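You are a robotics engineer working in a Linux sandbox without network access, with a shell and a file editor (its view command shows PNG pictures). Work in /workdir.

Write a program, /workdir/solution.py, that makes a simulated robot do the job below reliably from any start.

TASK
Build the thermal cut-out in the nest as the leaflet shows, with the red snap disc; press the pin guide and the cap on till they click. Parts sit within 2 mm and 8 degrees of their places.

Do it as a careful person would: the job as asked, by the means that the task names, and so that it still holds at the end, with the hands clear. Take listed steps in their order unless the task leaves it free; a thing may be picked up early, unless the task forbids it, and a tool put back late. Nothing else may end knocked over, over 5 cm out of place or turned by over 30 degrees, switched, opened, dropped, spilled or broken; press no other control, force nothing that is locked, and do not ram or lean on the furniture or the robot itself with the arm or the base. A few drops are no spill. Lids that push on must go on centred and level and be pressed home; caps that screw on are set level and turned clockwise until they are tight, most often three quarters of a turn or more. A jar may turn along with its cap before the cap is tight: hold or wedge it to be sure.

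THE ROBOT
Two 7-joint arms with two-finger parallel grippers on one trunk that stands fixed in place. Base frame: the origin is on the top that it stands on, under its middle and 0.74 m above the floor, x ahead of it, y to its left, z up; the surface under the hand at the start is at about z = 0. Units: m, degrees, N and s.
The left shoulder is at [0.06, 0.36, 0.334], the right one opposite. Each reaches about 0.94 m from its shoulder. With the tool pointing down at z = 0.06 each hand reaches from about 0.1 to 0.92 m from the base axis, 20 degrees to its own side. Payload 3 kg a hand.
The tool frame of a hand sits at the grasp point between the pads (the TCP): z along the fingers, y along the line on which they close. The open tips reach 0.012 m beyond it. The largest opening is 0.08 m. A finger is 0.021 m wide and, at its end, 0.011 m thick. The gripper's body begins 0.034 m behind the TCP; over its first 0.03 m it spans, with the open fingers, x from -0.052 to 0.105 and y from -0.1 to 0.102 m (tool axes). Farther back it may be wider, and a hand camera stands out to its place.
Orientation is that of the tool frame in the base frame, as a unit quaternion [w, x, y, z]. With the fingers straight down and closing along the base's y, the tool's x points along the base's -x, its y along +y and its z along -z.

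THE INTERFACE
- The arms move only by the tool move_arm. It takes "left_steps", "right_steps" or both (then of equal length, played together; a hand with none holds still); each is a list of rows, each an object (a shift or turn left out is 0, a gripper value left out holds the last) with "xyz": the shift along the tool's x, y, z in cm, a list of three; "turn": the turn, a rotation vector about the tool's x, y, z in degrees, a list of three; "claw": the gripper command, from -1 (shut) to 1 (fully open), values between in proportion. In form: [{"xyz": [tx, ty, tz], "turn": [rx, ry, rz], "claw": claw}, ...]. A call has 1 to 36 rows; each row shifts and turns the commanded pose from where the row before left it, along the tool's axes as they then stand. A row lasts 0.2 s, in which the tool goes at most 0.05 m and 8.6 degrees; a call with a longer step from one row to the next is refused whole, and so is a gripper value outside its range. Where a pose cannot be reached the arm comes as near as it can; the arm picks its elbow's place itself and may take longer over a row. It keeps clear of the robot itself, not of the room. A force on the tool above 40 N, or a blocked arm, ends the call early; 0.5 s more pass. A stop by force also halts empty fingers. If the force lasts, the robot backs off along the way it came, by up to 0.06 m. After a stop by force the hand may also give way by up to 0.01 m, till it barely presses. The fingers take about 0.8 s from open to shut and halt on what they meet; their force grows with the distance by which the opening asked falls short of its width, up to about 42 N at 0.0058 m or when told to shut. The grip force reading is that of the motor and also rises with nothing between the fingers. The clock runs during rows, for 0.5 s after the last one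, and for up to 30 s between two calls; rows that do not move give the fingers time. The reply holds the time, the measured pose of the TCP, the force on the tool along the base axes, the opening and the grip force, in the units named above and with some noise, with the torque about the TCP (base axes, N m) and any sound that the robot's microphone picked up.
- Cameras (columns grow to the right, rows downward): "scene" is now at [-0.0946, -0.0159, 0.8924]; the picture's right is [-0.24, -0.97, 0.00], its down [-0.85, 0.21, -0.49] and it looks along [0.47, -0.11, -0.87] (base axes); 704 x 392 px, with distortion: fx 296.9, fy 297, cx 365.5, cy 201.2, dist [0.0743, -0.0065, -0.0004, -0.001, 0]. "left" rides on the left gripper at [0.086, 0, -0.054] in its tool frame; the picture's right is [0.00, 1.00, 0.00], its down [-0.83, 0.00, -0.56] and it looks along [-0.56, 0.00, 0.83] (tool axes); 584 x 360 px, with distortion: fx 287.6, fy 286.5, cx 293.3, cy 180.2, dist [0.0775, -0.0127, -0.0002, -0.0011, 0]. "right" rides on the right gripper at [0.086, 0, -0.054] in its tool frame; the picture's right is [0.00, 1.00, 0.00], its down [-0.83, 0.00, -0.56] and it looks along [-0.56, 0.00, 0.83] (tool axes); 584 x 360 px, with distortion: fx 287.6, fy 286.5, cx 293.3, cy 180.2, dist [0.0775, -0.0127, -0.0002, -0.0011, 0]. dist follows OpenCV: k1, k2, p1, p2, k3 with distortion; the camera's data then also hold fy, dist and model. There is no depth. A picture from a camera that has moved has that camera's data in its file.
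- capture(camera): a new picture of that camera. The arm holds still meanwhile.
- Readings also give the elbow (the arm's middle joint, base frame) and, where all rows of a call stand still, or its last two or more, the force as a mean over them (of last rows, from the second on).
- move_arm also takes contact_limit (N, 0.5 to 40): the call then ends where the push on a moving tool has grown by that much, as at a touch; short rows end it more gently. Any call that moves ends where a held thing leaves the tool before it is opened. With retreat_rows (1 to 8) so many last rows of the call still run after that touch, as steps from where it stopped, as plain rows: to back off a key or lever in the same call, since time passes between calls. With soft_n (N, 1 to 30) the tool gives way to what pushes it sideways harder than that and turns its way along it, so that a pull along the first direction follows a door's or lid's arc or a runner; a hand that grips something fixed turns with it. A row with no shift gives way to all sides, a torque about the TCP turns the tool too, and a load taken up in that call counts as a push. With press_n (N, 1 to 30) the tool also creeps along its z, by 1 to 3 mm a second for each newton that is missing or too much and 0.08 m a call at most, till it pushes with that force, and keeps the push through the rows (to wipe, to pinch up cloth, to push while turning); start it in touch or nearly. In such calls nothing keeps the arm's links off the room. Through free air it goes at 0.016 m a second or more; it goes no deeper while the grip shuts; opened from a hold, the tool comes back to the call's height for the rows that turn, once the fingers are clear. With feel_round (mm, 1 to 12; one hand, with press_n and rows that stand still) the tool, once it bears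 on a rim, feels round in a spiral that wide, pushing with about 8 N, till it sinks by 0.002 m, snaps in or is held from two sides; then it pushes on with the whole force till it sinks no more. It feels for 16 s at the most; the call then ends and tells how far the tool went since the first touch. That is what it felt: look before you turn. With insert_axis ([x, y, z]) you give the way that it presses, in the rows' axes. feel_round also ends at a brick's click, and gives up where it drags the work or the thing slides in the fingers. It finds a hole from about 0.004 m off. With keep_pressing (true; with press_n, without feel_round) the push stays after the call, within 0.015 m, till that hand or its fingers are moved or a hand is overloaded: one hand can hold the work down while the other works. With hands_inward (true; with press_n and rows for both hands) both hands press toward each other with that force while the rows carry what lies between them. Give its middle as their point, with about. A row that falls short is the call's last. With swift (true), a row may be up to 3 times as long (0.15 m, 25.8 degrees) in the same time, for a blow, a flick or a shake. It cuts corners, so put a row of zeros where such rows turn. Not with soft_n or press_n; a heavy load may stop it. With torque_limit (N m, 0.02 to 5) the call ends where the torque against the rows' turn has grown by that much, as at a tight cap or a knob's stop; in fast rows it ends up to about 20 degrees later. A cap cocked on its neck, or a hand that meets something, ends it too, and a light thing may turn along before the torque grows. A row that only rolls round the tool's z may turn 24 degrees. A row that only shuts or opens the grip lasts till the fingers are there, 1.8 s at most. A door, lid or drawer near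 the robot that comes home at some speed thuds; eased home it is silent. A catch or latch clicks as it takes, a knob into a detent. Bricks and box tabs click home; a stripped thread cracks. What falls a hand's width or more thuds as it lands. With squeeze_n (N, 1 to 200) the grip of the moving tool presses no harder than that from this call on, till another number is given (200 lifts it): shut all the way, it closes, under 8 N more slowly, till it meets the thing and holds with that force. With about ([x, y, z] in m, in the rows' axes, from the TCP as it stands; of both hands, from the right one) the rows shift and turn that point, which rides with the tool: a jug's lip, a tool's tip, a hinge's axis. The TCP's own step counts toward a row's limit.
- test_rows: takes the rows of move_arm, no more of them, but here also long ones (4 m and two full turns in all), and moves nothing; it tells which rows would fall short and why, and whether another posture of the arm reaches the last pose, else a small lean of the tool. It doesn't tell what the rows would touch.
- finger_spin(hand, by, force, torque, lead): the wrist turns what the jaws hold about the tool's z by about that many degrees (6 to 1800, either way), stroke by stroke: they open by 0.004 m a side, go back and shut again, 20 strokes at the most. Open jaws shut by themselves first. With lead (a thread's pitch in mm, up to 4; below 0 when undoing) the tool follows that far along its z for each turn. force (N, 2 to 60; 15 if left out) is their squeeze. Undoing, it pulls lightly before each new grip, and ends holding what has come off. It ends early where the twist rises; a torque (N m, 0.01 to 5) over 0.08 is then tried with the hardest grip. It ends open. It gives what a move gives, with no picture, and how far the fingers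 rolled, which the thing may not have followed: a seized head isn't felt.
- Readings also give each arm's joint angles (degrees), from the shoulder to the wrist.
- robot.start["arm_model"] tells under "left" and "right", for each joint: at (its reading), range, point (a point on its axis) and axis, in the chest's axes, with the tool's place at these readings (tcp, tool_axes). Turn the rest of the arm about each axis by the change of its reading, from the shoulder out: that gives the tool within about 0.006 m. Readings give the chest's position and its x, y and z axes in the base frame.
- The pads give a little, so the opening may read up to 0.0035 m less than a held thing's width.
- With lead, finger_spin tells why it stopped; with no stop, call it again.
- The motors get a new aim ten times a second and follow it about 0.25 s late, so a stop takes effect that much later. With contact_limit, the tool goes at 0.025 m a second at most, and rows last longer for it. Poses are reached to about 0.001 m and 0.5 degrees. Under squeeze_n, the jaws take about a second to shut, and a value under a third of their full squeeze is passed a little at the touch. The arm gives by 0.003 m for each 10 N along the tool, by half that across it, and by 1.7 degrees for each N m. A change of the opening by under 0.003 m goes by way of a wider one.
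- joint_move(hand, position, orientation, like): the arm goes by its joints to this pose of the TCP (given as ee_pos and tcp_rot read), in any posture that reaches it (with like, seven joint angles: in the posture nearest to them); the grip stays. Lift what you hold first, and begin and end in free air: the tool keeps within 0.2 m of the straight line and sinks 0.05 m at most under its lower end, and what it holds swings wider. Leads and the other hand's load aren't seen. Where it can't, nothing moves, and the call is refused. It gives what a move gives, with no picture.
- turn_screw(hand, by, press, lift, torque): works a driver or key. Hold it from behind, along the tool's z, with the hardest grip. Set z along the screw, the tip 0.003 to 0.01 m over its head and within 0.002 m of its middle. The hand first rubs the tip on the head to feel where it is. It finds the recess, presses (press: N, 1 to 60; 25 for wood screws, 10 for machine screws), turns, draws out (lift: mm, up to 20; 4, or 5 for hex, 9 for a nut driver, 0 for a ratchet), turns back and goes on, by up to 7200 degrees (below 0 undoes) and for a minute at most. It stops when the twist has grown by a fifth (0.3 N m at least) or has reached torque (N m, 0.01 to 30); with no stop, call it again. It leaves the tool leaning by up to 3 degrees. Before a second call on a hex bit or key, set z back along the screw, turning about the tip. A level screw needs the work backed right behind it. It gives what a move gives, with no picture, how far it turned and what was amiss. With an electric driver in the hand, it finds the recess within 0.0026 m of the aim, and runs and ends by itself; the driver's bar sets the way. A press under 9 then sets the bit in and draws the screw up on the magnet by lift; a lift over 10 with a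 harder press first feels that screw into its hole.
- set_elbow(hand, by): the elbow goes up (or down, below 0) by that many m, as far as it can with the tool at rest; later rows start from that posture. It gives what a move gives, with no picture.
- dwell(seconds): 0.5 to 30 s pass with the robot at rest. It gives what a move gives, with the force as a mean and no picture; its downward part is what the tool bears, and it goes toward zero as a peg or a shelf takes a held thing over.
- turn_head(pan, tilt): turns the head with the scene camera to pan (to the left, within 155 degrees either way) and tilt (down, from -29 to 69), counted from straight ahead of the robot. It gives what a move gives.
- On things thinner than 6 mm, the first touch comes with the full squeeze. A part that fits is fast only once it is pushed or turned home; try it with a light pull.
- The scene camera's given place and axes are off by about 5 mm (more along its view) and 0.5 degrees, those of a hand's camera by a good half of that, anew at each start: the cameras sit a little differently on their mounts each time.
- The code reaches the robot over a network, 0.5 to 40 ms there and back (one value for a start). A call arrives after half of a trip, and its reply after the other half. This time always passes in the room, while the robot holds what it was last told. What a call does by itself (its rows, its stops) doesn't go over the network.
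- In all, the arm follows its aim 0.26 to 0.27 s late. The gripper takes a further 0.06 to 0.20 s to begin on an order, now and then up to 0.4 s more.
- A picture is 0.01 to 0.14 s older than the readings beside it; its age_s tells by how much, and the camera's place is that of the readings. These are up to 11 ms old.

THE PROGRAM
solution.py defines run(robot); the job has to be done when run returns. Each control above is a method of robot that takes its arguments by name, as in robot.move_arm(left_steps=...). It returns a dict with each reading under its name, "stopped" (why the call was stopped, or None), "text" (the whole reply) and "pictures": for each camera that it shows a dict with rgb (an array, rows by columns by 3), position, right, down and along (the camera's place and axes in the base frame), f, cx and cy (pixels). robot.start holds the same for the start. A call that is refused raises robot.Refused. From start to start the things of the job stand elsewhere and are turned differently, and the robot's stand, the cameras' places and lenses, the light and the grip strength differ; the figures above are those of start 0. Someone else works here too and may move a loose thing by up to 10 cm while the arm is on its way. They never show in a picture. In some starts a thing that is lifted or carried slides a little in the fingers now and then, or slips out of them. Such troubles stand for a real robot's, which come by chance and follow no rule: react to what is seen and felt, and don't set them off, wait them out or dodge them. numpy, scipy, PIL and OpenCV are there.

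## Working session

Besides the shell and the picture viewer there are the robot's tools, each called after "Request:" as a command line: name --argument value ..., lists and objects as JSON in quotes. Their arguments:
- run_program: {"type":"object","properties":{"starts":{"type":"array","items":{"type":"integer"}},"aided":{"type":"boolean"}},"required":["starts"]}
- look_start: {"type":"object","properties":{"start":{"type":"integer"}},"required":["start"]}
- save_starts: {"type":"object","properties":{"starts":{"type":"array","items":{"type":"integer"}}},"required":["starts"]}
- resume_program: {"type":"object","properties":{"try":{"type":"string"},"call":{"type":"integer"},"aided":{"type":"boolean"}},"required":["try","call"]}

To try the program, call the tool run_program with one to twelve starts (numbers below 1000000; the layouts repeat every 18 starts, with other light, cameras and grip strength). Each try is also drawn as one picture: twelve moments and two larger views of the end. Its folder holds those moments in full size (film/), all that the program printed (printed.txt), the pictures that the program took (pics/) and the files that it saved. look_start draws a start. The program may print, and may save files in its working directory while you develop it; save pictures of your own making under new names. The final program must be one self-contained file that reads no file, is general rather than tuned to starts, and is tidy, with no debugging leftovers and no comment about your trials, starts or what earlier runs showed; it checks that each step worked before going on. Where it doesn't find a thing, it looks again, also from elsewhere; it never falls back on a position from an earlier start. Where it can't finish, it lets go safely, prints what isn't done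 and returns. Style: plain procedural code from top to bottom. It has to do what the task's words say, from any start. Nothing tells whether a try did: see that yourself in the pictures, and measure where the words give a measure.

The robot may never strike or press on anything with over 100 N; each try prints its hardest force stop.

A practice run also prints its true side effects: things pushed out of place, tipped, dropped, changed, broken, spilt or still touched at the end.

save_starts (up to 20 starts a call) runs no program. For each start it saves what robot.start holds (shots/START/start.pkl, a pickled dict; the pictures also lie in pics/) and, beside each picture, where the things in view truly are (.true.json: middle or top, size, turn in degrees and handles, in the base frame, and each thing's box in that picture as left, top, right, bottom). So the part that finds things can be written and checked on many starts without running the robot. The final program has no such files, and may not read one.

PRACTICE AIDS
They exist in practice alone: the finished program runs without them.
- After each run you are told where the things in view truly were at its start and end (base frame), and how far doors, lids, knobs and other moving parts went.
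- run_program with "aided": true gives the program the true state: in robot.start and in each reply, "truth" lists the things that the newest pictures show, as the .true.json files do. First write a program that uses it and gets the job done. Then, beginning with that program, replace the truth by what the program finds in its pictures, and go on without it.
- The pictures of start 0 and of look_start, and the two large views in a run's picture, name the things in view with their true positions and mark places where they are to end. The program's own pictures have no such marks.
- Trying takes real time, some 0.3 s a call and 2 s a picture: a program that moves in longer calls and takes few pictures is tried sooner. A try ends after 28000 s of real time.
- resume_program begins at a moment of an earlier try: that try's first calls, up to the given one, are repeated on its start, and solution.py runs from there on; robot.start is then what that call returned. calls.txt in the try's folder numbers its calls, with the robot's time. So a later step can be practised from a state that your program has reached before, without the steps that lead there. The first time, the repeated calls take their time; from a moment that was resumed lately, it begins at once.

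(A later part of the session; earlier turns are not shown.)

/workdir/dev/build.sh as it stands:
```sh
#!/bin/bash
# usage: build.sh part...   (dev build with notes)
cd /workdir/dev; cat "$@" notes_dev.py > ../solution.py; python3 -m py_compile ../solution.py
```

```bash
cd /workdir && for n in 289 292 293 309 310 311 312 313; do grep -A28 "^$n " runs/030_start39/replies.txt | awk 'NR==1{print;next} /^[0-9]+ /{exit} /left_(ee|tcp|joint|elbow)|short|stopped|row|time/{printf "%s | ", $0} END{print ""}'; done | cut -c1-400; grep -h "stopped:" runs/0[23]*/log.txt | sed 's/.*hand): //' | cut -c1-70 | sed 's/[0-9]* N/N/' | sort | uniq -c; grep -l "blocked" runs/0[23]*/log.txt
```

```text
289 dwell {'seconds': 0.5}
time_s: 366.3 | left_ee_pos: [0.1574, 0.029, 0.1292] | left_tcp_rot: [-0.003, 1.0, 0.029, -0.001] | left_joint angles: [144.8, -39.0, -84.4, 160.7, -63.1, 44.7, -60.0] | left_elbow: [0.2646, 0.4059, 0.587] | 
292 move_arm {'left_steps': 3}
time_s: 369.6 | left_ee_pos: [0.157, 0.0299, 0.0518] | left_tcp_rot: [-0.002, 1.0, 0.026, -0.002] | left_joint angles: [94.7, 10.2, -15.2, 163.5, 22.6, 7.4, -119.8] | left_elbow: [0.0715, 0.2235, 0.6311] | 
293 move_arm {'left_steps': 4, 'contact_limit': 4}
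time_s: 371.3 | left_ee_pos: [0.1577, 0.0299, 0.0382] | left_tcp_rot: [-0.002, 1.0, 0.025, -0.002] | left_joint angles: [86.5, 13.4, -7.1, 162.8, 22.9, 4.6, -120.4] | left_elbow: [0.0788, 0.2066, 0.6246] | stopped in row 4 (left hand): the arm was blocked (arm near the robot's body); the commanded pose is now the measured one | 
309 move_arm {'left_steps': 2}
time_s: 387.1 | left_ee_pos: [0.1594, 0.0302, 0.033] | left_tcp_rot: [0.001, -0.025, 1.0, 0.001] | left_joint angles: [83.5, 14.5, -5.0, 162.7, 20.1, 3.2, 61.4] | left_elbow: [0.0844, 0.204, 0.6187] | 
310 move_arm {'left_steps': 5, 'contact_limit': 3}
time_s: 388.7 | left_ee_pos: [0.1596, 0.0299, 0.0193] | left_tcp_rot: [0.001, -0.025, 1.0, 0.001] | left_joint angles: [80.1, 17.8, -1.4, 161.6, 21.4, 0.8, 60.3] | left_elbow: [0.0929, 0.1887, 0.6124] | 
311 move_arm {'left_steps': 2}
time_s: 389.6 | left_ee_pos: [0.1596, 0.0299, 0.0198] | left_tcp_rot: [0.001, -0.025, 1.0, 0.001] | left_joint angles: [80.2, 17.7, -1.5, 161.7, 21.4, 0.8, 60.3] | left_elbow: [0.0929, 0.1887, 0.6124] | stopped in row 2 (left hand): the arm was blocked (arm near the robot's body); the commanded pose is now the measured one | 
312 move_arm {'left_steps': 2}
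time_s: 390.6 | left_ee_pos: [0.1596, 0.0296, 0.0225] | left_tcp_rot: [0.001, -0.025, 1.0, 0.001] | left_joint angles: [80.8, 17.1, -2.1, 161.8, 21.3, 1.3, 60.4] | left_elbow: [0.089, 0.1933, 0.6131] | stopped in row 2 (left hand): the arm was blocked (arm near the robot's body); the commanded pose is now the measured one | 
313 move_arm {'left_steps': 2}
time_s: 391.6 | left_ee_pos: [0.1587, 0.0296, 0.0201] | left_tcp_rot: [0.001, -0.025, 1.0, 0.001] | left_joint angles: [80.5, 17.6, -1.6, 161.6, 21.4, 0.9, 60.4] | left_elbow: [0.0924, 0.1874, 0.6081] | 
      3 the arm was blocked (arm near the robot's body); the commanded pose is
     14 the force on the tool passed its limit at N (the readings are from 
      8 the held thing left the tool; the commanded pose is now the measured o
runs/030_start39/log.txt
```

```bash
cd /workdir; ls; ls dev; wc -l dev/p*.py; cat dev/b.sh
```

```text
__pycache__
dev
m1.png
m2.png
m3.png
o1.txt
o2.txt
o3.txt
ov.py
ov0.png
ov1.png
ov2.png
pics
r1.pkl
r2.pkl
runs
shots
solution.py
start0
b.sh
base.py
bd.sh
build.sh
crop.py
drop_dev.py
e1.py
e10.py
e11.py
e2.py
e3.py
e4.py
e5.py
e6.py
e7.py
e8.py
e9.py
endtruth.py
fitdim.py
flip_dev.py
mont.py
notes_dev.py
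off.py
off2.py
p0_head.py
p1_vision.py
p2_find.py
p2b_fallen.py
p3_robot.py
p4_calib.py
p4_routes.py
p5_task.py
rep.py
sol_014.py
sol_018.py
sum.py
t1.py
t10.py
t11.py
t12.py
t13.py
t14.py
t15.py
t16.py
t17.py
t18.py
t2.py
t3.py
t3b.py
t4.py
t5.py
t6.py
t7.py
t8.py
t9.py
  138 dev/p0_head.py
  191 dev/p1_vision.py
  236 dev/p2_find.py
  102 dev/p2b_fallen.py
  136 dev/p3_robot.py
   21 dev/p4_calib.py
  233 dev/p4_routes.py
  591 dev/p5_task.py
 1648 total
#!/bin/bash
/workdir/dev/build.sh p0_head.py p1_vision.py p2_find.py p2b_fallen.py p3_robot.py p4_routes.py p5_task.py
```

```bash
cd /workdir; cat dev/p0_head.py dev/p3_robot.py
```

```text
"""Assemble the thermal cut-out in its nest.

Order: ceramic body, two terminal blocks, contact bridge, pin guide, red snap disc, sensing cap.
Lengths are in mm and angles in degrees; a pose is a 4 x 4 matrix in the robot's base frame.
"""
import itertools

import cv2
import numpy as np
from scipy.spatial.transform import Rotation


# ---------------------------------------------------------------- geometry

def frame(position=(0, 0, 0), yaw=0.0):
    """A level pose."""
    return motion([*position, 0, 0, yaw])


def motion(step):
    """The pose given by a shift and a rotation vector."""
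    pose = np.eye(4)
    pose[:3, :3] = Rotation.from_rotvec(step[3:6], degrees=True).as_matrix()
    pose[:3, 3] = step[:3]
    return pose


def difference(start, end):
    """Shift and rotation vector from one pose to another, in the axes of the first."""
    step = invert(start) @ end
    return np.r_[step[:3, 3], Rotation.from_matrix(step[:3, :3]).as_rotvec(degrees=True)]


def invert(pose):
    return np.linalg.inv(pose)


def apply(pose, points):
    return np.asarray(points, float) @ pose[:3, :3].T + pose[:3, 3]


def shifted(pose, shift):
    """The pose moved along the base axes."""
    return frame(shift) @ pose


def yaw_of(pose):
    return np.degrees(np.arctan2(-pose[0, 1], pose[1, 1]))


def heading_of(pose):
    """The yaw of a pose that may be tipped, taken from the more level of its x and y axes."""
    return yaw_of(pose) if abs(pose[2, 1]) <= abs(pose[2, 0]) else yaw_of(pose @ frame(yaw=90)) - 90


def wrap(angle, period=360.0):
    return (angle + period / 2) % period - period / 2


def apart(pose, other):
    """Distance between two poses across the table."""
    return np.linalg.norm(pose[:2, 3] - other[:2, 3])


# ---------------------------------------------------------------- shapes of the parts

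def box(x0, x1, y0, y1, z0, z1, solid=True):
    return solid, 'box', (min(x0, x1), max(x0, x1), min(y0, y1), max(y0, y1), z0, z1)


def cylinder(x, y, radius, z0, z1, solid=True):
    return solid, 'cylinder', (x, y, radius, z0, z1)


def half_body(s):
    return [box(-22.9, 22.9, s * 13.1, s * 19.9, 6, 18), box(-6.8, 6.8, s * 5.9, s * 12.6, 6, 15.7),
            box(17.1, 22.9, s * 4.7, s * 13.1, 6, 18), box(-17.1, -22.9, s * 4.7, s * 13.1, 6, 18),
            cylinder(s * 18.5, s * 16.1, 1.9, 18, 20.5)]


SHAPES = {
    'nest': [box(-55, 55, -40, 40, 0, 21), box(-34.8, 34.8, -20.8, 20.8, 16, 21, False)],
    'body': [box(-33.9, 33.9, -19.9, 19.9, 0, 6)] + half_body(1) + half_body(-1),
    'terminal': [box(2.1, 11.9, -5.9, 5.9, 0, 12), box(-5.1, 2.1, -3.9, 3.9, 0, 6),
                 box(-11.9, -5.1, -5.9, 5.9, 0, 6), cylinder(7, 0, 3.4, 12, 14)],
    'bridge': [box(-15.9, 15.9, -4.9, 4.9, 0, 2.9), cylinder(0, 0, 3.9, 2.9, 12.8)],
    'guide': [box(-22.9, 22.9, -19.9, 19.9, 0, 8), cylinder(0, 0, 18.3, 8, 12.5),
              cylinder(0, 0, 15.5, 8, 12.5, False), cylinder(0, 0, 4.9, 0, 8, False),
              cylinder(18.5, 16.2, 2.6, 0, 8, False), cylinder(-18.5, -16.2, 2.6, 0, 8, False)],
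    'disc': [cylinder(0, 0, 15, 0, 8), cylinder(0, 0, 10.4, 7, 8, False)],
    'cap': [cylinder(0, 0, 20.4, 0, 11.7)],
}
SHAPES['spare disc'] = SHAPES['disc']

# The turn after which a part looks the same again; 0 for a round one.
PERIOD = {'nest': 180, 'body': 180, 'terminal': 360, 'bridge': 180, 'guide': 180,
          'disc': 0, 'cap': 0, 'spare disc': 0}


def inside(shape, points):
    x, y, z = points[..., 0], points[..., 1], points[..., 2]
    result = np.zeros(x.shape, bool)
    for solid, form, d in shape:
        hit = (z > d[-2]) & (z < d[-1])
        if form == 'box':
            hit &= (x > d[0]) & (x < d[1]) & (y > d[2]) & (y < d[3])
        else:
            hit &= (x - d[0]) ** 2 + (y - d[1]) ** 2 < d[2] ** 2
        result = result | hit if solid else result & ~hit
    return result


def creases(shape):
    """Points about 1 mm apart on the sharp edges of a shape, with the edges' directions."""
    axes, rows = np.eye(3), []
    for _, form, d in shape:
        if form == 'cylinder':
            angle = np.linspace(0, 2 * np.pi, 2 * int(3.2 * d[2]), endpoint=False)
            out = np.c_[np.cos(angle), np.sin(angle), 0 * angle]
            for z in d[3:]:
                rows.append(np.c_[out * d[2] + [d[0], d[1], z], np.cross(axes[2], out), out, 0 * out + axes[2]])
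            continue
        limits = np.reshape(d, (3, 2))
        for a, b, c in ((0, 1, 2), (1, 2, 0), (2, 0, 1)):
            count = int(limits[a, 1] - limits[a, 0] - 1)
            for i, j in ((0, 0), (0, 1), (1, 0), (1, 1)):
                points = np.zeros((max(count, 0), 3))
                points[:, a] = limits[a].mean() + np.arange(len(points)) - (count - 1) / 2
                points[:, b], points[:, c] = limits[b, i], limits[c, j]
                rows.append(np.c_[points, np.tile(axes[[a, b, c]].ravel(), (len(points), 1))])
    rows = np.vstack(rows)
    filled = sum(inside(shape, rows[:, :3] + i * rows[:, 6:9] + j * rows[:, 9:]).astype(int)
                 for i in (-0.15, 0.15) for j in (-0.15, 0.15))
    return rows[filled % 2 == 1, :6]


EDGES = {kind: creases(shape) for kind, shape in SHAPES.items()}



# ---------------------------------------------------------------- moving the arms

HANDS = ('left', 'right')
SIDE = {'left': 1, 'right': -1}
DOWN = np.diag([-1.0, 1.0, -1.0, 1.0])
TIP = 12.1

# What is known during a run: the robot, its last reply, the hands' aims and cameras, and the things on the table.
world = {}


class Unfinished(Exception):
    """The job cannot go on; the argument says why."""


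def ask(control, **arguments):
    reply = getattr(world['robot'], control)(**arguments)
    if 'left_ee_pos' in reply:
        world['reply'] = reply
    if any(sound in str(reply.get('heard')) for sound in ('snap', 'click')):
        world['clicked'] = True
    if 'pop' in str(reply.get('heard')):
        world['popped'] = True
    note_reply(control, arguments, reply)
    return reply


def tool_pose(hand):
    w, x, y, z = world['reply'][hand + '_tcp_rot']
    pose = frame(1000 * np.array(world['reply'][hand + '_ee_pos']))
    pose[:3, :3] = Rotation.from_quat([x, y, z, w]).as_matrix()
    return pose


def opening(hand):
    return 1000 * world['reply'][hand + '_opening']


def pointing_down(position, yaw=0.0, lean=0.0):
    """A tool pose with the fingers down; a lean about the line on which they close lifts the camera's side."""
    return frame(position, yaw) @ motion([0, 0, 0, 0, lean, 0]) @ DOWN


def easy_yaw(hand, spot):
    """The tool's yaw over a spot on the table when the wrist is in the middle of its range."""
    x, y = spot - ARM_FEET[hand]
    return np.degrees(np.arctan2(y, x)) - 45 * SIDE[hand]


def wrist_yaw(hand, pose):
    """The tool's yaw, counted in the turn that the wrist can make at this place."""
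    middle = easy_yaw(hand, pose[:2, 3])
    return middle + wrap(yaw_of(pose) - middle)


def path(hand, stations, step=45.0, turn=8.0):
    """Poses along straight lines through the stations, the first one included."""
    poses = stations[:1]
    for start, end in zip(stations, stations[1:]):
        shift, spin = end[:3, 3] - start[:3, 3], wrist_yaw(hand, end) - wrist_yaw(hand, start)
        rest = difference(start, frame(yaw=-spin) @ end)[3:]
        count = int(np.ceil(max(np.linalg.norm(shift) / step, (abs(spin) + np.linalg.norm(rest)) / turn) - 1e-6))
        for share in np.arange(1, count + 1) / count:
            pose = frame(yaw=share * spin) @ start @ motion([0, 0, 0, *(share * rest)])
            pose[:3, 3] = start[:3, 3] + share * shift
            poses.append(pose)
    return poses


def rows_along(poses):
    steps = [difference(start, end) for start, end in zip(poses, poses[1:])]
    return [{'xyz': (step[:3] / 10).tolist(), 'turn': step[3:].tolist()} for step in steps]


def rehearse(hand, stations):
    """What the robot says of a way through these stations from where the hand is; nothing moves."""
    rows = rows_along(path(hand, [world['aim'][hand]] + stations, 400.0, 120.0))
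    try:
        text = ask('test_rows', **{hand + '_steps': rows or [{}]})['text']
    except world['robot'].Refused:
        return 'too long, it would fall short'
    note_test(hand, text, stations[-1])
    return text


def move(hand, stations, step=45.0, **options):
    """Moves a hand through the stations; tells whether it got there without a stop."""
    poses = path(hand, [world['aim'][hand]] + stations, step)
    for first in range(0, len(poses) - 1, 36):
        part = poses[first:first + 37]
        reply = ask('move_arm', **{hand + '_steps': rows_along(part)}, **options)
        miss = difference(tool_pose(hand), part[-1])
        if reply['stopped'] or np.linalg.norm(miss[:3]) > 6 or np.linalg.norm(miss[3:]) > 3:
            world['aim'][hand] = tool_pose(hand)
            return False
        world['aim'][hand] = part[-1]
    return True


def settle(hand, target, tolerance=0.35):
    """Brings the tool's measured pose onto a target close by. A hop frees the joints, which stick in tiny moves."""
    move(hand, [target], 10.0)
    for attempt in range(6):
        miss = difference(tool_pose(hand), target)
        if (np.abs(miss) <= tolerance * np.array([1, 1, 2, 1.5, 1.5, 1.5])).all():
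            break
        world['aim'][hand] = target @ invert(motion((0.6 if attempt else 1.0) * miss))
        move(hand, [shifted(target, (0, 0, 3)), target], 10.0)
    note('   settled', attempt, difference(tool_pose(hand), target))


def raise_by(hand, height, step=20.0):
    return move(hand, [shifted(world['aim'][hand], (0, 0, height))], step)


def set_fingers(hand, width, squeeze=200):
    ask('move_arm', **{hand + '_steps': [{'claw': float(np.clip(width / 40 - 1, -1, 1))}, {}, {}]}, squeeze_n=squeeze)


def finger_boxes(width):
    """The tapering fingers at this opening, as the low and high corners of boxes in the tool's frame."""
    boxes = [[(-10.5, width / 2, TIP - back), (10.5, width / 2 + 12.5 + 0.46 * back, TIP - front)]
             for front, back in itertools.pairwise((0, 4, 9, 14, 20, 30, 46))]
    return np.sort(np.vstack([boxes, np.multiply(boxes, (1, -1, 1))]), axis=1)


def look(hand, blockers=()):
    """A picture from a hand at rest."""
    ask('dwell', seconds=0.5)
    view = make_view(ask('capture', camera=hand)['pictures'][hand], tool_pose(hand) @ world['mount'][hand])
    view.update(hand=hand, tool=tool_pose(hand), fingers=finger_boxes(opening(hand)), blockers=list(blockers),
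                table=world['table'].get(hand))
    note_view(view)
    return view
```

```bash
cd /workdir; cat dev/p4_routes.py
```

```text
# ---------------------------------------------------------------- keeping clear of things

# The gripper's body, the box on its back, the camera and the wrist, as corners of boxes in the tool's frame.
HAND_BOXES = np.array([[(-28, -103, -110), (28, 103, -34)], [(-53, -20, -85), (-28, 20, -40)],
                       [(28, -20, -100), (106, 20, -56)], [(66, -20, -56), (92, 20, -40)],
                       [(-55, -55, -260), (55, 55, -110)]], float)

# The room that the fingers and what they hold need on a journey.
LOAD_BOX = np.array([[(-36, -45, -34), (36, 45, 22)]], float)

# Points on the axes of the arms' feet and of the mast, with the distance that a hand keeps from them.
POSTS = [(np.array([(*foot, z) for foot in ARM_FEET.values() for z in range(0, 91, 15)]), 98),
         (np.array([(0, 0, z) for z in range(0, 400, 15)], float), 32)]


def obstacles(left_out=None):
    """Points on all that stands on the table."""
    clouds = [apply(thing['pose'], EDGES[thing['kind']][::2, :3])
              for thing in world['loose'] + world['built'] if thing is not left_out]
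    if world['built']:
        clouds.append(apply(world['built'][0]['pose'], [(x, y, 4) for x in (-72, -63, 63, 72) for y in range(-12, 13, 4)]))
    if world['leaflet'] is not None:
        face = [(LEAFLET_LEAN * z - 7, y, z) for z in np.linspace(0, LEAFLET_HEIGHT, 34)
                for y in np.linspace(-LEAFLET_WIDTH / 2 - 16, LEAFLET_WIDTH / 2 + 16, 46)]
        clouds.append(apply(world['leaflet'], face))
    clouds += [np.c_[world['clutter'], np.full(len(world['clutter']), z)] for z in (5, 30, 55, 80)]
    return np.vstack(clouds)


def distance_to(boxes, tool, points, reach):
    """How near any of the points comes to boxes that ride with the tool, or the reach if none comes nearer."""
    local, boxes = apply(invert(tool), points), np.array(boxes)
    local = local[((local > boxes.min((0, 1)) - reach) & (local < boxes.max((0, 1)) + reach)).all(1)]
    return np.linalg.norm(local - local.clip(boxes[:, :1], boxes[:, 1:]), axis=2).min(initial=reach)


def lowest_point(boxes, tool):
    return tool[2, 3] + (boxes * tool[2, :3]).min(1).sum(1).min()


def clearance(tool, fingers, points):
    """How near a hand with these fingers comes to any of the points; 0 if it meets the table or the robot."""
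    if lowest_point(HAND_BOXES, tool) < 4 or any(distance_to(HAND_BOXES, tool, axis, radius) < radius for axis, radius in POSTS):
        return 0.0
    return min(distance_to(boxes, tool, points, 30.0) for boxes in (fingers, HAND_BOXES))


def at_height(pose, z):
    return shifted(pose, (0, 0, z - pose[2, 3]))


def routes(hand, start, end, left_out=None):
    """Lists of stations that lead up, across and down to the end with the hand clear of everything."""
    points = obstacles(left_out)
    top = max([24.0] + [apply(thing['pose'], EDGES[thing['kind']][:, :3])[:, 2].max() for thing in world['built']])
    aside = np.array([np.clip(min(start[0, 3], end[0, 3]), 250, 300), (start[1, 3] + end[1, 3]) / 2])
    for height in (top + 34, 170, 330):
        up, over = (at_height(pose, max(height, pose[2, 3])) for pose in (start, end))
        ways = [[up, over]]
        for place in (aside, start[:2, 3], end[:2, 3]):
            via = [*place, max(up[2, 3], over[2, 3])]
            ways.append([up, shifted(up, via - up[:3, 3]), shifted(over, via - over[:3, 3]), over])
        for way in ways:
            if all(clearance(pose, LOAD_BOX, points) > 9 for pose in path(hand, way, 25.0, 12.0)):
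                yield way + [end]


def find_route(hand, end, left_out=None, before=()):
    """The stations of a clear route that the arm can follow, beginning with those given; None if there is none."""
    for way in routes(hand, before[-1] if before else world['aim'][hand], end, left_out):
        verdict = rehearse(hand, [*before, *way])
        if 'fall short' not in verdict:
            return [*before, *way]
        if 'no clear posture' in verdict:
            break
    return None


def travel(hand, end, left_out=None):
    """Takes a hand to a pose by a clear route; tells whether it got there."""
    way = find_route(hand, end, left_out)
    return way is not None and move(hand, way)


def twisted(hand):
    """Whether the arm has wandered far from its upright posture."""
    joints = world['reply'][hand + '_joint angles']
    return abs(joints[2]) > 60 or abs(joints[0]) > 115


def unfold(hand):
    """Frees an arm that finds no route: the hand rises, and leaves its shoulder where it is folded up close to it."""
    outward = world['aim'][hand][:2, 3] - ARM_FEET[hand]
    radius = np.linalg.norm(outward)
    shift = outward / radius * np.clip(370 - radius, 0, 100)
    note('unfold', hand, pp(world['aim'][hand]), shift)
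    move(hand, [shifted(world['aim'][hand], (*shift, max(150 - world['aim'][hand][2, 3], 20)))], 5.0, contact_limit=10)
    raise_by(hand, max(360 - world['aim'][hand][2, 3], 0))


def park(hand):
    """Takes a hand up and out of the way, and sets its arm upright."""
    place = pointing_down((360, 420 * SIDE[hand], 360))
    if apart(world['aim'][hand], place) > 30:
        travel(hand, place)
    if apart(world['aim'][hand], place) > 30:
        unfold(hand)
    if twisted(hand) or apart(world['aim'][hand], place) > 30:
        note('joint move', hand, world['reply'][hand + '_joint angles'])
        try:
            ask('joint_move', hand=hand, position=(place[:3, 3] / 1000).tolist(), orientation=[0, 0, 1, 0],
                like=[-8, -45, 0, 157, 0, 68, -8])
        except world['robot'].Refused as refusal:
            print(f'The {hand} arm could not be parked: {refusal}')
        world['aim'][hand] = tool_pose(hand)
        note('   now', world['reply'][hand + '_joint angles'])


def make_room_for(hand):
    park(HANDS[1 - HANDS.index(hand)])


# ---------------------------------------------------------------- surveying the table

# Tool places, yaws and leans from which the left hand surveys the table; the right one takes their mirror images.
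# The later rounds are for things that the first doesn't show.
SURVEY_ROUNDS = [[((395, 170, 295), 0, 25), ((231, 160, 287), 0, 34)],
                 [((490, 330, 310), 0, 34), ((400, 20, 300), 0, 34), ((260, 120, 295), -70, 10)],
                 [((300, 60, 300), -120, 5), ((350, 300, 300), -20, 34), ((470, 180, 305), 0, 30)]]


def survey_pictures(hand, spots):
    make_room_for(hand)
    set_fingers(hand, 0)
    views = []
    for (x, y, z), yaw, lean in spots:
        if travel(hand, pointing_down((x, y * SIDE[hand], z), yaw * SIDE[hand], lean)):
            views.append(look(hand))
    if views and hand not in world['table']:
        world['table'][hand] = table_tint(views)
        for view in views:
            view['table'] = world['table'][hand]
    return views


def overlap(thing, other):
    """Whether the middle of one thing lies within the outline of another."""
    return any((np.abs(apply(invert(a['pose']), b['pose'][:3, 3])[:2]) < EDGES[a['kind']][:, :2].max(0) + 6).all()
               for a, b in ((thing, other), (other, thing)))


def choose_things(candidates, wanted):
    """The most credible candidates for the wanted kinds; those near the nest are preferred."""
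    def merit(thing):
        far = world['built'] and apart(thing['pose'], world['built'][0]['pose']) > 340
        doubted = any(kind == thing['kind'] and apart(pose, thing['pose']) < 12 for kind, pose in world['mistaken'])
        return thing['credit'] * (0.6 if far else 1.0) * (0.6 if doubted else 1.0)

    chosen = []
    for thing in sorted(candidates, key=merit, reverse=True):
        count = sum(other['kind'] == thing['kind'] for other in chosen)
        if count < wanted.count(thing['kind']) and merit(thing) > 0.3:
            if not any(overlap(thing, other) for other in chosen + world['built'][:1]):
                chosen.append(thing)
    return chosen


def survey(wanted):
    """Looks over the table, from more and more places, till it has found things of all the wanted kinds."""
    views, sightings = [], []
    for spots in SURVEY_ROUNDS:
        new = [view for hand in HANDS for view in survey_pictures(hand, spots)]
        views += new
        leaflet = find_leaflet(views)
        world['leaflet'] = world['leaflet'] if leaflet is None else leaflet
        sightings += [found for view in new for found in find_parts(view, set(wanted), world['leaflet'])]
        things = choose_things(merge_sightings(sightings, views, world['leaflet']), wanted)
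        note('survey', [(t['kind'], pp(t['pose'])[[0, 1, 3]].round().tolist(), round(t['credit'], 2)) for t in things])
        if sum(thing['kind'] != 'spare disc' for thing in things) == len(wanted) - wanted.count('spare disc'):
            break
    if world['built']:
        world['clutter'] = find_clutter(views, world['leaflet'], things + world['built'])
    return things


def fit_camera(views, given, nest):
    """Fits a camera's pose on its hand and the nest's pose to pictures of the empty nest."""
    free = np.eye(6)[[0, 1, 5]]
    sigmas, total = np.array([3, 3, 4, 0.4, 0.4, 0.4, 30, 30, 30.0]), np.zeros(9)
    fits = [locate(view, 'nest', nest, 16, 4)[0] for view in views]
    for reach in (3, 3, 3, 2, 2):
        matches = [match_edges(view, 'nest', pose, reach) for view, pose in zip(views, fits)]

        def residuals(step):
            mount, pose = given @ motion((total + step)[:6]), nest @ motion((total + step)[6:] @ free)
            return np.concatenate([((project(view, apply(pose, points), view['tool'] @ mount) - targets) * normals).sum(1)
                                   for view, (points, targets, normals, _, _) in zip(views, matches)])

        width = 0.25 * reach if total.any() else 5.0
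        total = total + robust_step(residuals, np.concatenate([m[3] for m in matches]) / 3, sigmas, total, width)
        fits = [nest @ motion(total[6:] @ free)] * len(views)
        for view in views:
            view['camera'] = view['tool'] @ given @ motion(total[:6])
    return given @ motion(total[:6]), fits[0], min(edge_score(view, 'nest', fits[0]) for view in views)


def look_round(hand, spot, offsets):
    """Pictures of a spot on the table from four sides, with the tool at these offsets from it."""
    make_room_for(hand)
    set_fingers(hand, 80)
    outward = spot - ARM_FEET[hand]
    views = []
    for turn, offset in zip((-120, -40, 40, 120), offsets):
        yaw = easy_yaw(hand, spot) + turn * SIDE[hand]
        place = apply(frame((*spot, 0), yaw), offset)
        for extra in (0, 40, 80):
            if travel(hand, pointing_down(place + [*(extra * outward / np.linalg.norm(outward)), extra], yaw)):
                views.append(look(hand))
                break
    return views


def calibrate(hand, nest):
    """Looks at the nest from several sides to learn how the hand's camera really sits."""
    views = look_round(hand, nest['pose'][:2, 3], [(10, 30, 110), (-20, -60, 180), (10, 20, 80), (-30, 50, 140)])
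    if len(views) < 2:
        raise Unfinished(f'the {hand} hand cannot look at the nest')
    world['mount'][hand], nest['pose'], score = fit_camera(views, world['mount'][hand], nest['pose'])
    note('calibrated', hand, len(views), difference(np.eye(4), world['mount'][hand]), pp(nest['pose']), score)
    if score < 0.3:
        raise Unfinished(f'the {hand} camera does not show the nest clearly')
```

```bash
cd /workdir; sed -n 1,300p dev/p5_task.py
```

```text
# ---------------------------------------------------------------- planning a grip

ORDER = ['body', 'terminal', 'terminal', 'bridge', 'guide', 'disc', 'cap']
FLAT_SIDED = ('body', 'terminal', 'guide')
SNAPS_ON = ('guide', 'cap')
SPARE_OPENING = 8

# For each part: the fingertips' place on it, and the turns and widths at which it can be gripped.
GRIPS = {
    'body': ((0, 0, 8), [(0, 40), (180, 40), (90, 46), (270, 46)]),
    'terminal': ((12.8, 0, 2), [(0, 12), (180, 12)]),
    'bridge': ((0, 0, 7), [(turn, 8) for turn in range(0, 360, 15)]),
    'guide': ((0, 0, 3.5), [(0, 40), (180, 40), (90, 46), (270, 46)]),
    'disc': ((0, 0, 5), [(turn, 30) for turn in range(0, 360, 15)]),
    'cap': ((0, 0, 3), [(turn, 41) for turn in range(0, 360, 15)]),
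}

# Leans of the hand for getting at a part that is hemmed in, and how far short of its middle the fingertips stay.
SIDE_GRIPS = [(0, 0), (0, 12), (-12, 0), (20, 0), (-22, 0), (35, 0), (45, 0), (-22, 5), (-30, 0), (-30, 3), (-30, 6)]

# For each part: the part that carries it, its seat on that one, and three heights over the seat: where it meets
# its guides, where it may be let go, and where the hand aims. The cap is kept off its catch till it is pressed.
SEATS = {
    'body': ('nest', (0, 0, 16), 5, 1.5, -2), 'terminal': ('body', (21.5, 0, 6), 12, 1.5, -2),
    'bridge': ('body', (0, 0, 12), 6, 1.5, -2), 'guide': ('body', (0, 0, 18), 5, 3.0, -2),
    'disc': ('guide', (0, 0, 8), 4.5, 1.5, -2), 'cap': ('guide', (0, 0, 8), 8.5, 5.2, 2.6),
}


def height_of(kind):
    return EDGES[kind][:, 2].max()


def lies_flat(pose):
    """Whether a part in this pose stands upright on the table."""
    return pose[2, 2] > np.cos(np.radians(9)) and pose[2, 3] < 3


def carrier_of(kind):
    return next(thing for thing in world['built'] if thing['kind'] == SEATS[kind][0])


def free_seats(kind):
    """The poses, on the part that carries it, which a part may take."""
    seats = [frame(yaw=turn) @ frame(SEATS[kind][1]) for turn in range(0, 360, 180 if PERIOD[kind] else 30)]
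    taken = [thing['pose'] for thing in world['built'] if thing['kind'] == kind]
    return [seat for seat in seats if all(apart(carrier_of(kind)['pose'] @ seat, pose) > 10 for pose in taken)]


def strain(hand, tool):
    """A cost that grows as a pose nears the limits of the arm's reach or of its wrist, or one that has failed."""
    radius, roll = np.linalg.norm(tool[:2, 3] - ARM_FEET[hand]), abs(wrist_yaw(hand, tool) - easy_yaw(hand, tool[:2, 3]))
    failures = sum(other == hand and np.abs(difference(pose, tool)).max() < 10 for other, pose in world['failed'])
    return max(360 - radius, 0) / 30 + max(radius - 600, 0) / 60 + roll / 150 + max(roll - 140, 0) / 5 + failures


def room_to_grip(tool, width, points):
    return min(clearance(tool, finger_boxes(width + extra), points) for extra in (0, SPARE_OPENING))


def grip_options(thing, pose):
    """Ways to take a loose part from this pose straight to a seat, the best first."""
    kind, points, options = thing['kind'], obstacles(thing), []
    tips, turns = GRIPS[kind]
    for turn, width in turns:
        grip = pointing_down(np.add(tips, (0, 0, TIP)), turn)
        room = room_to_grip(pose @ grip, width, points)
        for seat in free_seats(kind) if room > 1.5 else []:
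            placed = carrier_of(kind)['pose'] @ seat @ grip
            for hand in HANDS if clearance(placed, finger_boxes(width + 5), points) > 0.4 else []:
                cost = 12 / room + strain(hand, pose @ grip) + strain(hand, placed) + (turn % 180 > 0) * bool(PERIOD[kind])
                options.append({'hand': hand, 'grip': grip, 'down': grip, 'width': width, 'seat': seat, 'cost': cost})
    return sorted(options, key=lambda option: option['cost'])


def standing_grip(kind, grip):
    """The tool's pose, over a place on the table, in which it stands a part up that it holds with this grip, and
    the tilt that the part keeps because the hand can lean no further. One that is upside down is first set on its
    side. None if neither can be done."""
    axis = np.cross(grip[:3, 2], (0, 0, -1))
    for tilt in (0, 10, 20, 30) + (90, 100) * bool(grip[2, 2] > 0.5):
        back = motion([0, 0, 0, *(tilt * axis / (np.linalg.norm(axis) + 1e-9))])
        low = min(apply(back, EDGES[kind][:, :3])[:, 2].min(), lowest_point(finger_boxes(20), back @ grip) - 0.5)
        tool = shifted(back @ grip, (0, 0, -low))
        if lowest_point(HAND_BOXES, tool) > 4:
            return tool, tilt
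    return None


def grasp_across(cloud, level, lean, short):
    """Tool pose and width for a grip on a cloud of points, with the fingertips at the height of a level frame and
    closing along its y axis. None if the pads would not reach down to the widest part of what is between them."""
    x, y, z = apply(invert(level), cloud).T
    between, gripped = (np.abs(x + short) < 11) & (z > -1), (np.abs(x + short) < 11) & (z > 2.5)
    if not gripped.any() or np.ptp(y[gripped]) < 0.8 * np.ptp(y[between]):
        return None
    tips = (-short, (y[z > -1].min() + y[z > -1].max()) / 2, 10 * abs(np.sin(np.radians(lean))))
    return level @ pointing_down(tips, 0, lean) @ frame((0, 0, -TIP)), np.ptp(y[z > -1])


def side_grips(thing):
    """Ways to get hold of a loose part just to move it, leaning or askew if need be; the best first."""
    kind, pose, points, options = thing['kind'], thing['pose'], obstacles(thing), []
    cloud = apply(pose, EDGES[kind][:, :3])
    middle, bottom = (cloud.min(0) + cloud.max(0))[:2] / 2, cloud[:, 2].min()
    for turn, (lean, short) in itertools.product(range(0, 360, 15), SIDE_GRIPS):
        for lift in np.arange(1.5, 30, 3) if short < 10 or kind in FLAT_SIDED else []:
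            grasp = grasp_across(cloud, frame((*middle, bottom + lift), heading_of(pose) + turn), lean, short)
            standing = grasp and standing_grip(kind, invert(pose) @ grasp[0])
            room = room_to_grip(*grasp, points) if standing and grasp[1] < 70 else 0
            if room > 1.5:
                (tool, width), (down, tilt) = grasp, standing
                askew = 2 * (turn % 90 > 0 and kind in FLAT_SIDED) + 6 * abs(pose[:3, 2] @ tool[:3, 1])
                cost = 12 / room + abs(lean) / 15 + short / 5 + askew + width / 40 + lift / 6 + tilt / 10
                options += [{'hand': hand, 'grip': invert(pose) @ tool, 'down': down, 'width': width,
                             'cost': cost + strain(hand, tool)} for hand in HANDS]
            if room > 4:
                break
    return sorted(options, key=lambda option: option['cost'])


def free_places(thing):
    """Poses on the open table from which a part can be taken to its seat, each with the cost of that."""
    points, nest = obstacles(thing)[:, :2], world['built'][0]['pose']
    spots = [np.array([x, nest[1, 3] + y]) for x in range(160, 381, 20) for y in range(-220, 221, 20)]
    spots.sort(key=lambda spot: np.linalg.norm(spot - thing['pose'][:2, 3]) / 30 + max(abs(spot[1]) - 150, 0) / 4
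               + max(240 - spot[0], 0) / 8 - min(np.linalg.norm(points - spot, axis=1).min(), 60))
    chosen = []
    for spot in spots[:60]:
        if len(chosen) < 4 and all(np.linalg.norm(spot - other) > 70 for other in chosen):
            chosen.append(spot)
    places = [frame((*spot, 0), heading_of(thing['pose']) + turn) for spot in chosen
              for turn in ((0, 50, -50, 100, -100) if PERIOD[thing['kind']] else (0,))]
    return [(place, options[0]['cost']) for place in places if (options := grip_options(thing, place))]


def places_for(hand, grip, places, points):
    """Those of the free places where a hand with this grip has room to put the part, the best first."""
    ranked = sorted(places, key=lambda entry: entry[1] + strain(hand, entry[0] @ grip))
    return [place for place, _ in ranked if clearance(place @ grip, finger_boxes(60), points) > 6]


def reachable(thing, options, count):
    """Of each hand's best options those that its arm can get to, with the route there."""
    for hand in dict.fromkeys(option['hand'] for option in options):
        make_room_for(hand)
        for option in [option for option in options if option['hand'] == hand][:count]:
            there = find_route(hand, thing['pose'] @ option['grip'], thing)
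            if there:
                yield option, there


def plan_grip(thing):
    """The best way to take a loose part to a seat that an arm can really follow; None if there is none."""
    for option, there in reachable(thing, grip_options(thing, thing['pose']), 16):
        if find_route(option['hand'], carrier_of(thing['kind'])['pose'] @ option['seat'] @ option['grip'], thing, there):
            note('plan', thing['kind'], option['hand'], pp(there[-1]), 'cost', option['cost'])
            return option
    return None


def plan_move_aside(thing):
    """A way to take a part from where it is hemmed in to the open table; None if there is none."""
    places = free_places(thing)
    for option, there in reachable(thing, side_grips(thing), 30):
        for place in places_for(option['hand'], option['down'], places, obstacles(thing))[:4]:
            if find_route(option['hand'], place @ option['down'], thing, there):
                note('plan aside', thing['kind'], option['hand'], pp(there[-1]), 'to', pp(place), 'cost', option['cost'])
                return dict(option, place=place)
    return None


# ---------------------------------------------------------------- picking a part up

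def blockers(things):
    return [(SHAPES[thing['kind']], thing['pose']) for thing in things]


def without(things, thing):
    return [other for other in things if other is not thing]


def nearest_turn(kind, pose, former):
    """Of the poses in which a part looks the same, the one turned most like the former."""
    turn = wrap(yaw_of(pose) - yaw_of(former))
    return pose @ frame(yaw=(wrap(turn, PERIOD[kind]) if PERIOD[kind] else 0) - turn)


def mislay(hand, thing):
    """Forgets how a part lies and notes where to search for it."""
    world['loose'] = without(world['loose'], thing)
    world['mislaid'][thing['kind']] = hand, [thing['pose'][:2, 3]]


def update_loose(view, thing):
    """Renews the places of a part and its neighbours from a picture; tells whether the part was seen."""
    missing = []
    for other in world['loose']:
        shown = in_picture(view, project(view, other['pose'][:3, 3]), 30)
        if other is thing or shown and lies_flat(other['pose']) and apart(other['pose'], thing['pose']) < 120:
            pose, score = locate(view, other['kind'], other['pose'], 6, 180 if other['kind'] == 'terminal' else 14)
            note('   seen', other['kind'], pp(pose), 'moved', apart(pose, other['pose']), 'score', score, credibility(view, other['kind'], pose, score))
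            if credibility(view, other['kind'], pose, score) > 0.4:
                other['pose'] = pose
            else:
                missing.append(other)
    for other in list(missing):
        kind = other['kind']
        sightings = [{'kind': kind, 'pose': pose, 'credit': score}
                     for _, pose, score in find_parts(view, [kind], world['leaflet'], other['pose'], 130)]
        sightings = [sighting for sighting in sightings if sighting['credit'] > 0.4
                     and not any(overlap(sighting, known) for known in without(world['loose'], other))]
        for sighting in choose_things(sightings, [kind]):
            note('   found again', kind, pp(sighting['pose']), sighting['credit'])
            other['pose'] = nearest_turn(kind, sighting['pose'], other['pose'])
            missing = without(missing, other)
    return all(other is not thing for other in missing)


def look_for(hand, thing, yaw):
    """Looks at a loose part from above, and from higher up if it is not there; tells whether it was seen."""
    for z, lean in ((130, 0), (290, 20)):
        spots = (apply(frame(thing['pose'][:3, 3], yaw), (-back, 0, z)) for back in (0, 50, 100))
        if any(travel(hand, pointing_down(spot, yaw, lean * share)) for spot, share in zip(spots, (1, 0.5, 0))):
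            if update_loose(look(hand), thing):
                return True
    world['mistaken'].append((thing['kind'], thing['pose']))
    mislay(hand, thing)
    return False


def pose_in_hand(kind, tool, pose):
    """Where a part that stood at this pose sits in the tool's frame once the pads have centred and squared it."""
    held = invert(tool) @ pose
    if kind in FLAT_SIDED:
        held[:3, :3] = frame(yaw=-wrap(np.degrees(np.arctan2(held[1, 0], held[0, 0])), 90))[:3, :3] @ held[:3, :3]
    held[1, 3] = 0
    return held


def hover(thing, option):
    """Brings the open fingers just over a loose part, whose place is checked on the way if it stands on the table.
    Gives their height over the grip, or None if the grip has to be planned anew."""
    hand, kind, grip, planned = option['hand'], thing['kind'], option['grip'], thing['pose']
    set_fingers(hand, option['width'] + SPARE_OPENING)
    if lies_flat(planned) and not look_for(hand, thing, yaw_of(planned @ grip)):
        return None
    change, tool = difference(planned, thing['pose']), thing['pose'] @ grip
    if np.linalg.norm(change[:2]) > 6 or abs(change[5]) > 8:
        return None
    height = apply(planned, EDGES[kind][:, :3])[:, 2].max() + 7 - lowest_point(finger_boxes(0), tool)
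    if not (travel(hand, shifted(tool, (0, 0, height + 20)), thing)
            and move(hand, [shifted(tool, (0, 0, height))], 5.0, contact_limit=4)):
        return None
    if lies_flat(planned):
        pose, score = locate(look(hand, blockers(world['built'])), kind, thing['pose'], 3, 5)
        note('hover', kind, pp(pose), difference(thing['pose'], pose), score)
        if score < 0.35:
            return None
        thing['pose'] = pose
    settle(hand, shifted(thing['pose'] @ grip, (0, 0, height)), 0.6)
    return height


def pick_up(thing, option):
    """Grips a loose part; tells whether the hand holds it."""
    height = hover(thing, option)
    if height is None:
        return False
    hand, kind, pose = option['hand'], thing['kind'], thing['pose']
    if move(hand, [shifted(world['aim'][hand], (0, 0, -height))], 3.0, contact_limit=3):
        settle(hand, pose @ option['grip'], 0.45)
    if tool_pose(hand)[2, 3] < (pose @ option['grip'])[2, 3] + 1.5:
        set_fingers(hand, 0)
        note('gripped', kind, 'opening', opening(hand), difference(pose @ option['grip'], tool_pose(hand)))
        if -4 < opening(hand) - option['width'] < 2 or 'place' in option and opening(hand) > 3:
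            world['loose'] = without(world['loose'], thing)
            world['holding'] = dict(option, kind=kind, origin=pose, held=pose_in_hand(kind, tool_pose(hand), pose))
            if not lies_flat(pose):
                raise_by(hand, 45, 10.0)
            return True
        set_fingers(hand, option['width'] + SPARE_OPENING)
    note('not gripped', kind, difference(pose @ option['grip'], tool_pose(hand)))
    raise_by(hand, height + 10)
    if not lies_flat(pose):
        mislay(hand, thing)
    return False


# ---------------------------------------------------------------- putting a part down

def still_held():
    """Whether anything is left between the fingers of the hand that carries a part.
    If it is gone, spots along its way are noted for the search."""
    holding = world['holding']
    if holding and opening(holding['hand']) < 3:
        note('LOST', holding['kind'], pp(holding['origin']), pp(tool_pose(holding['hand'])))
        start, end = holding['origin'][:2, 3], tool_pose(holding['hand'])[:2, 3]
```

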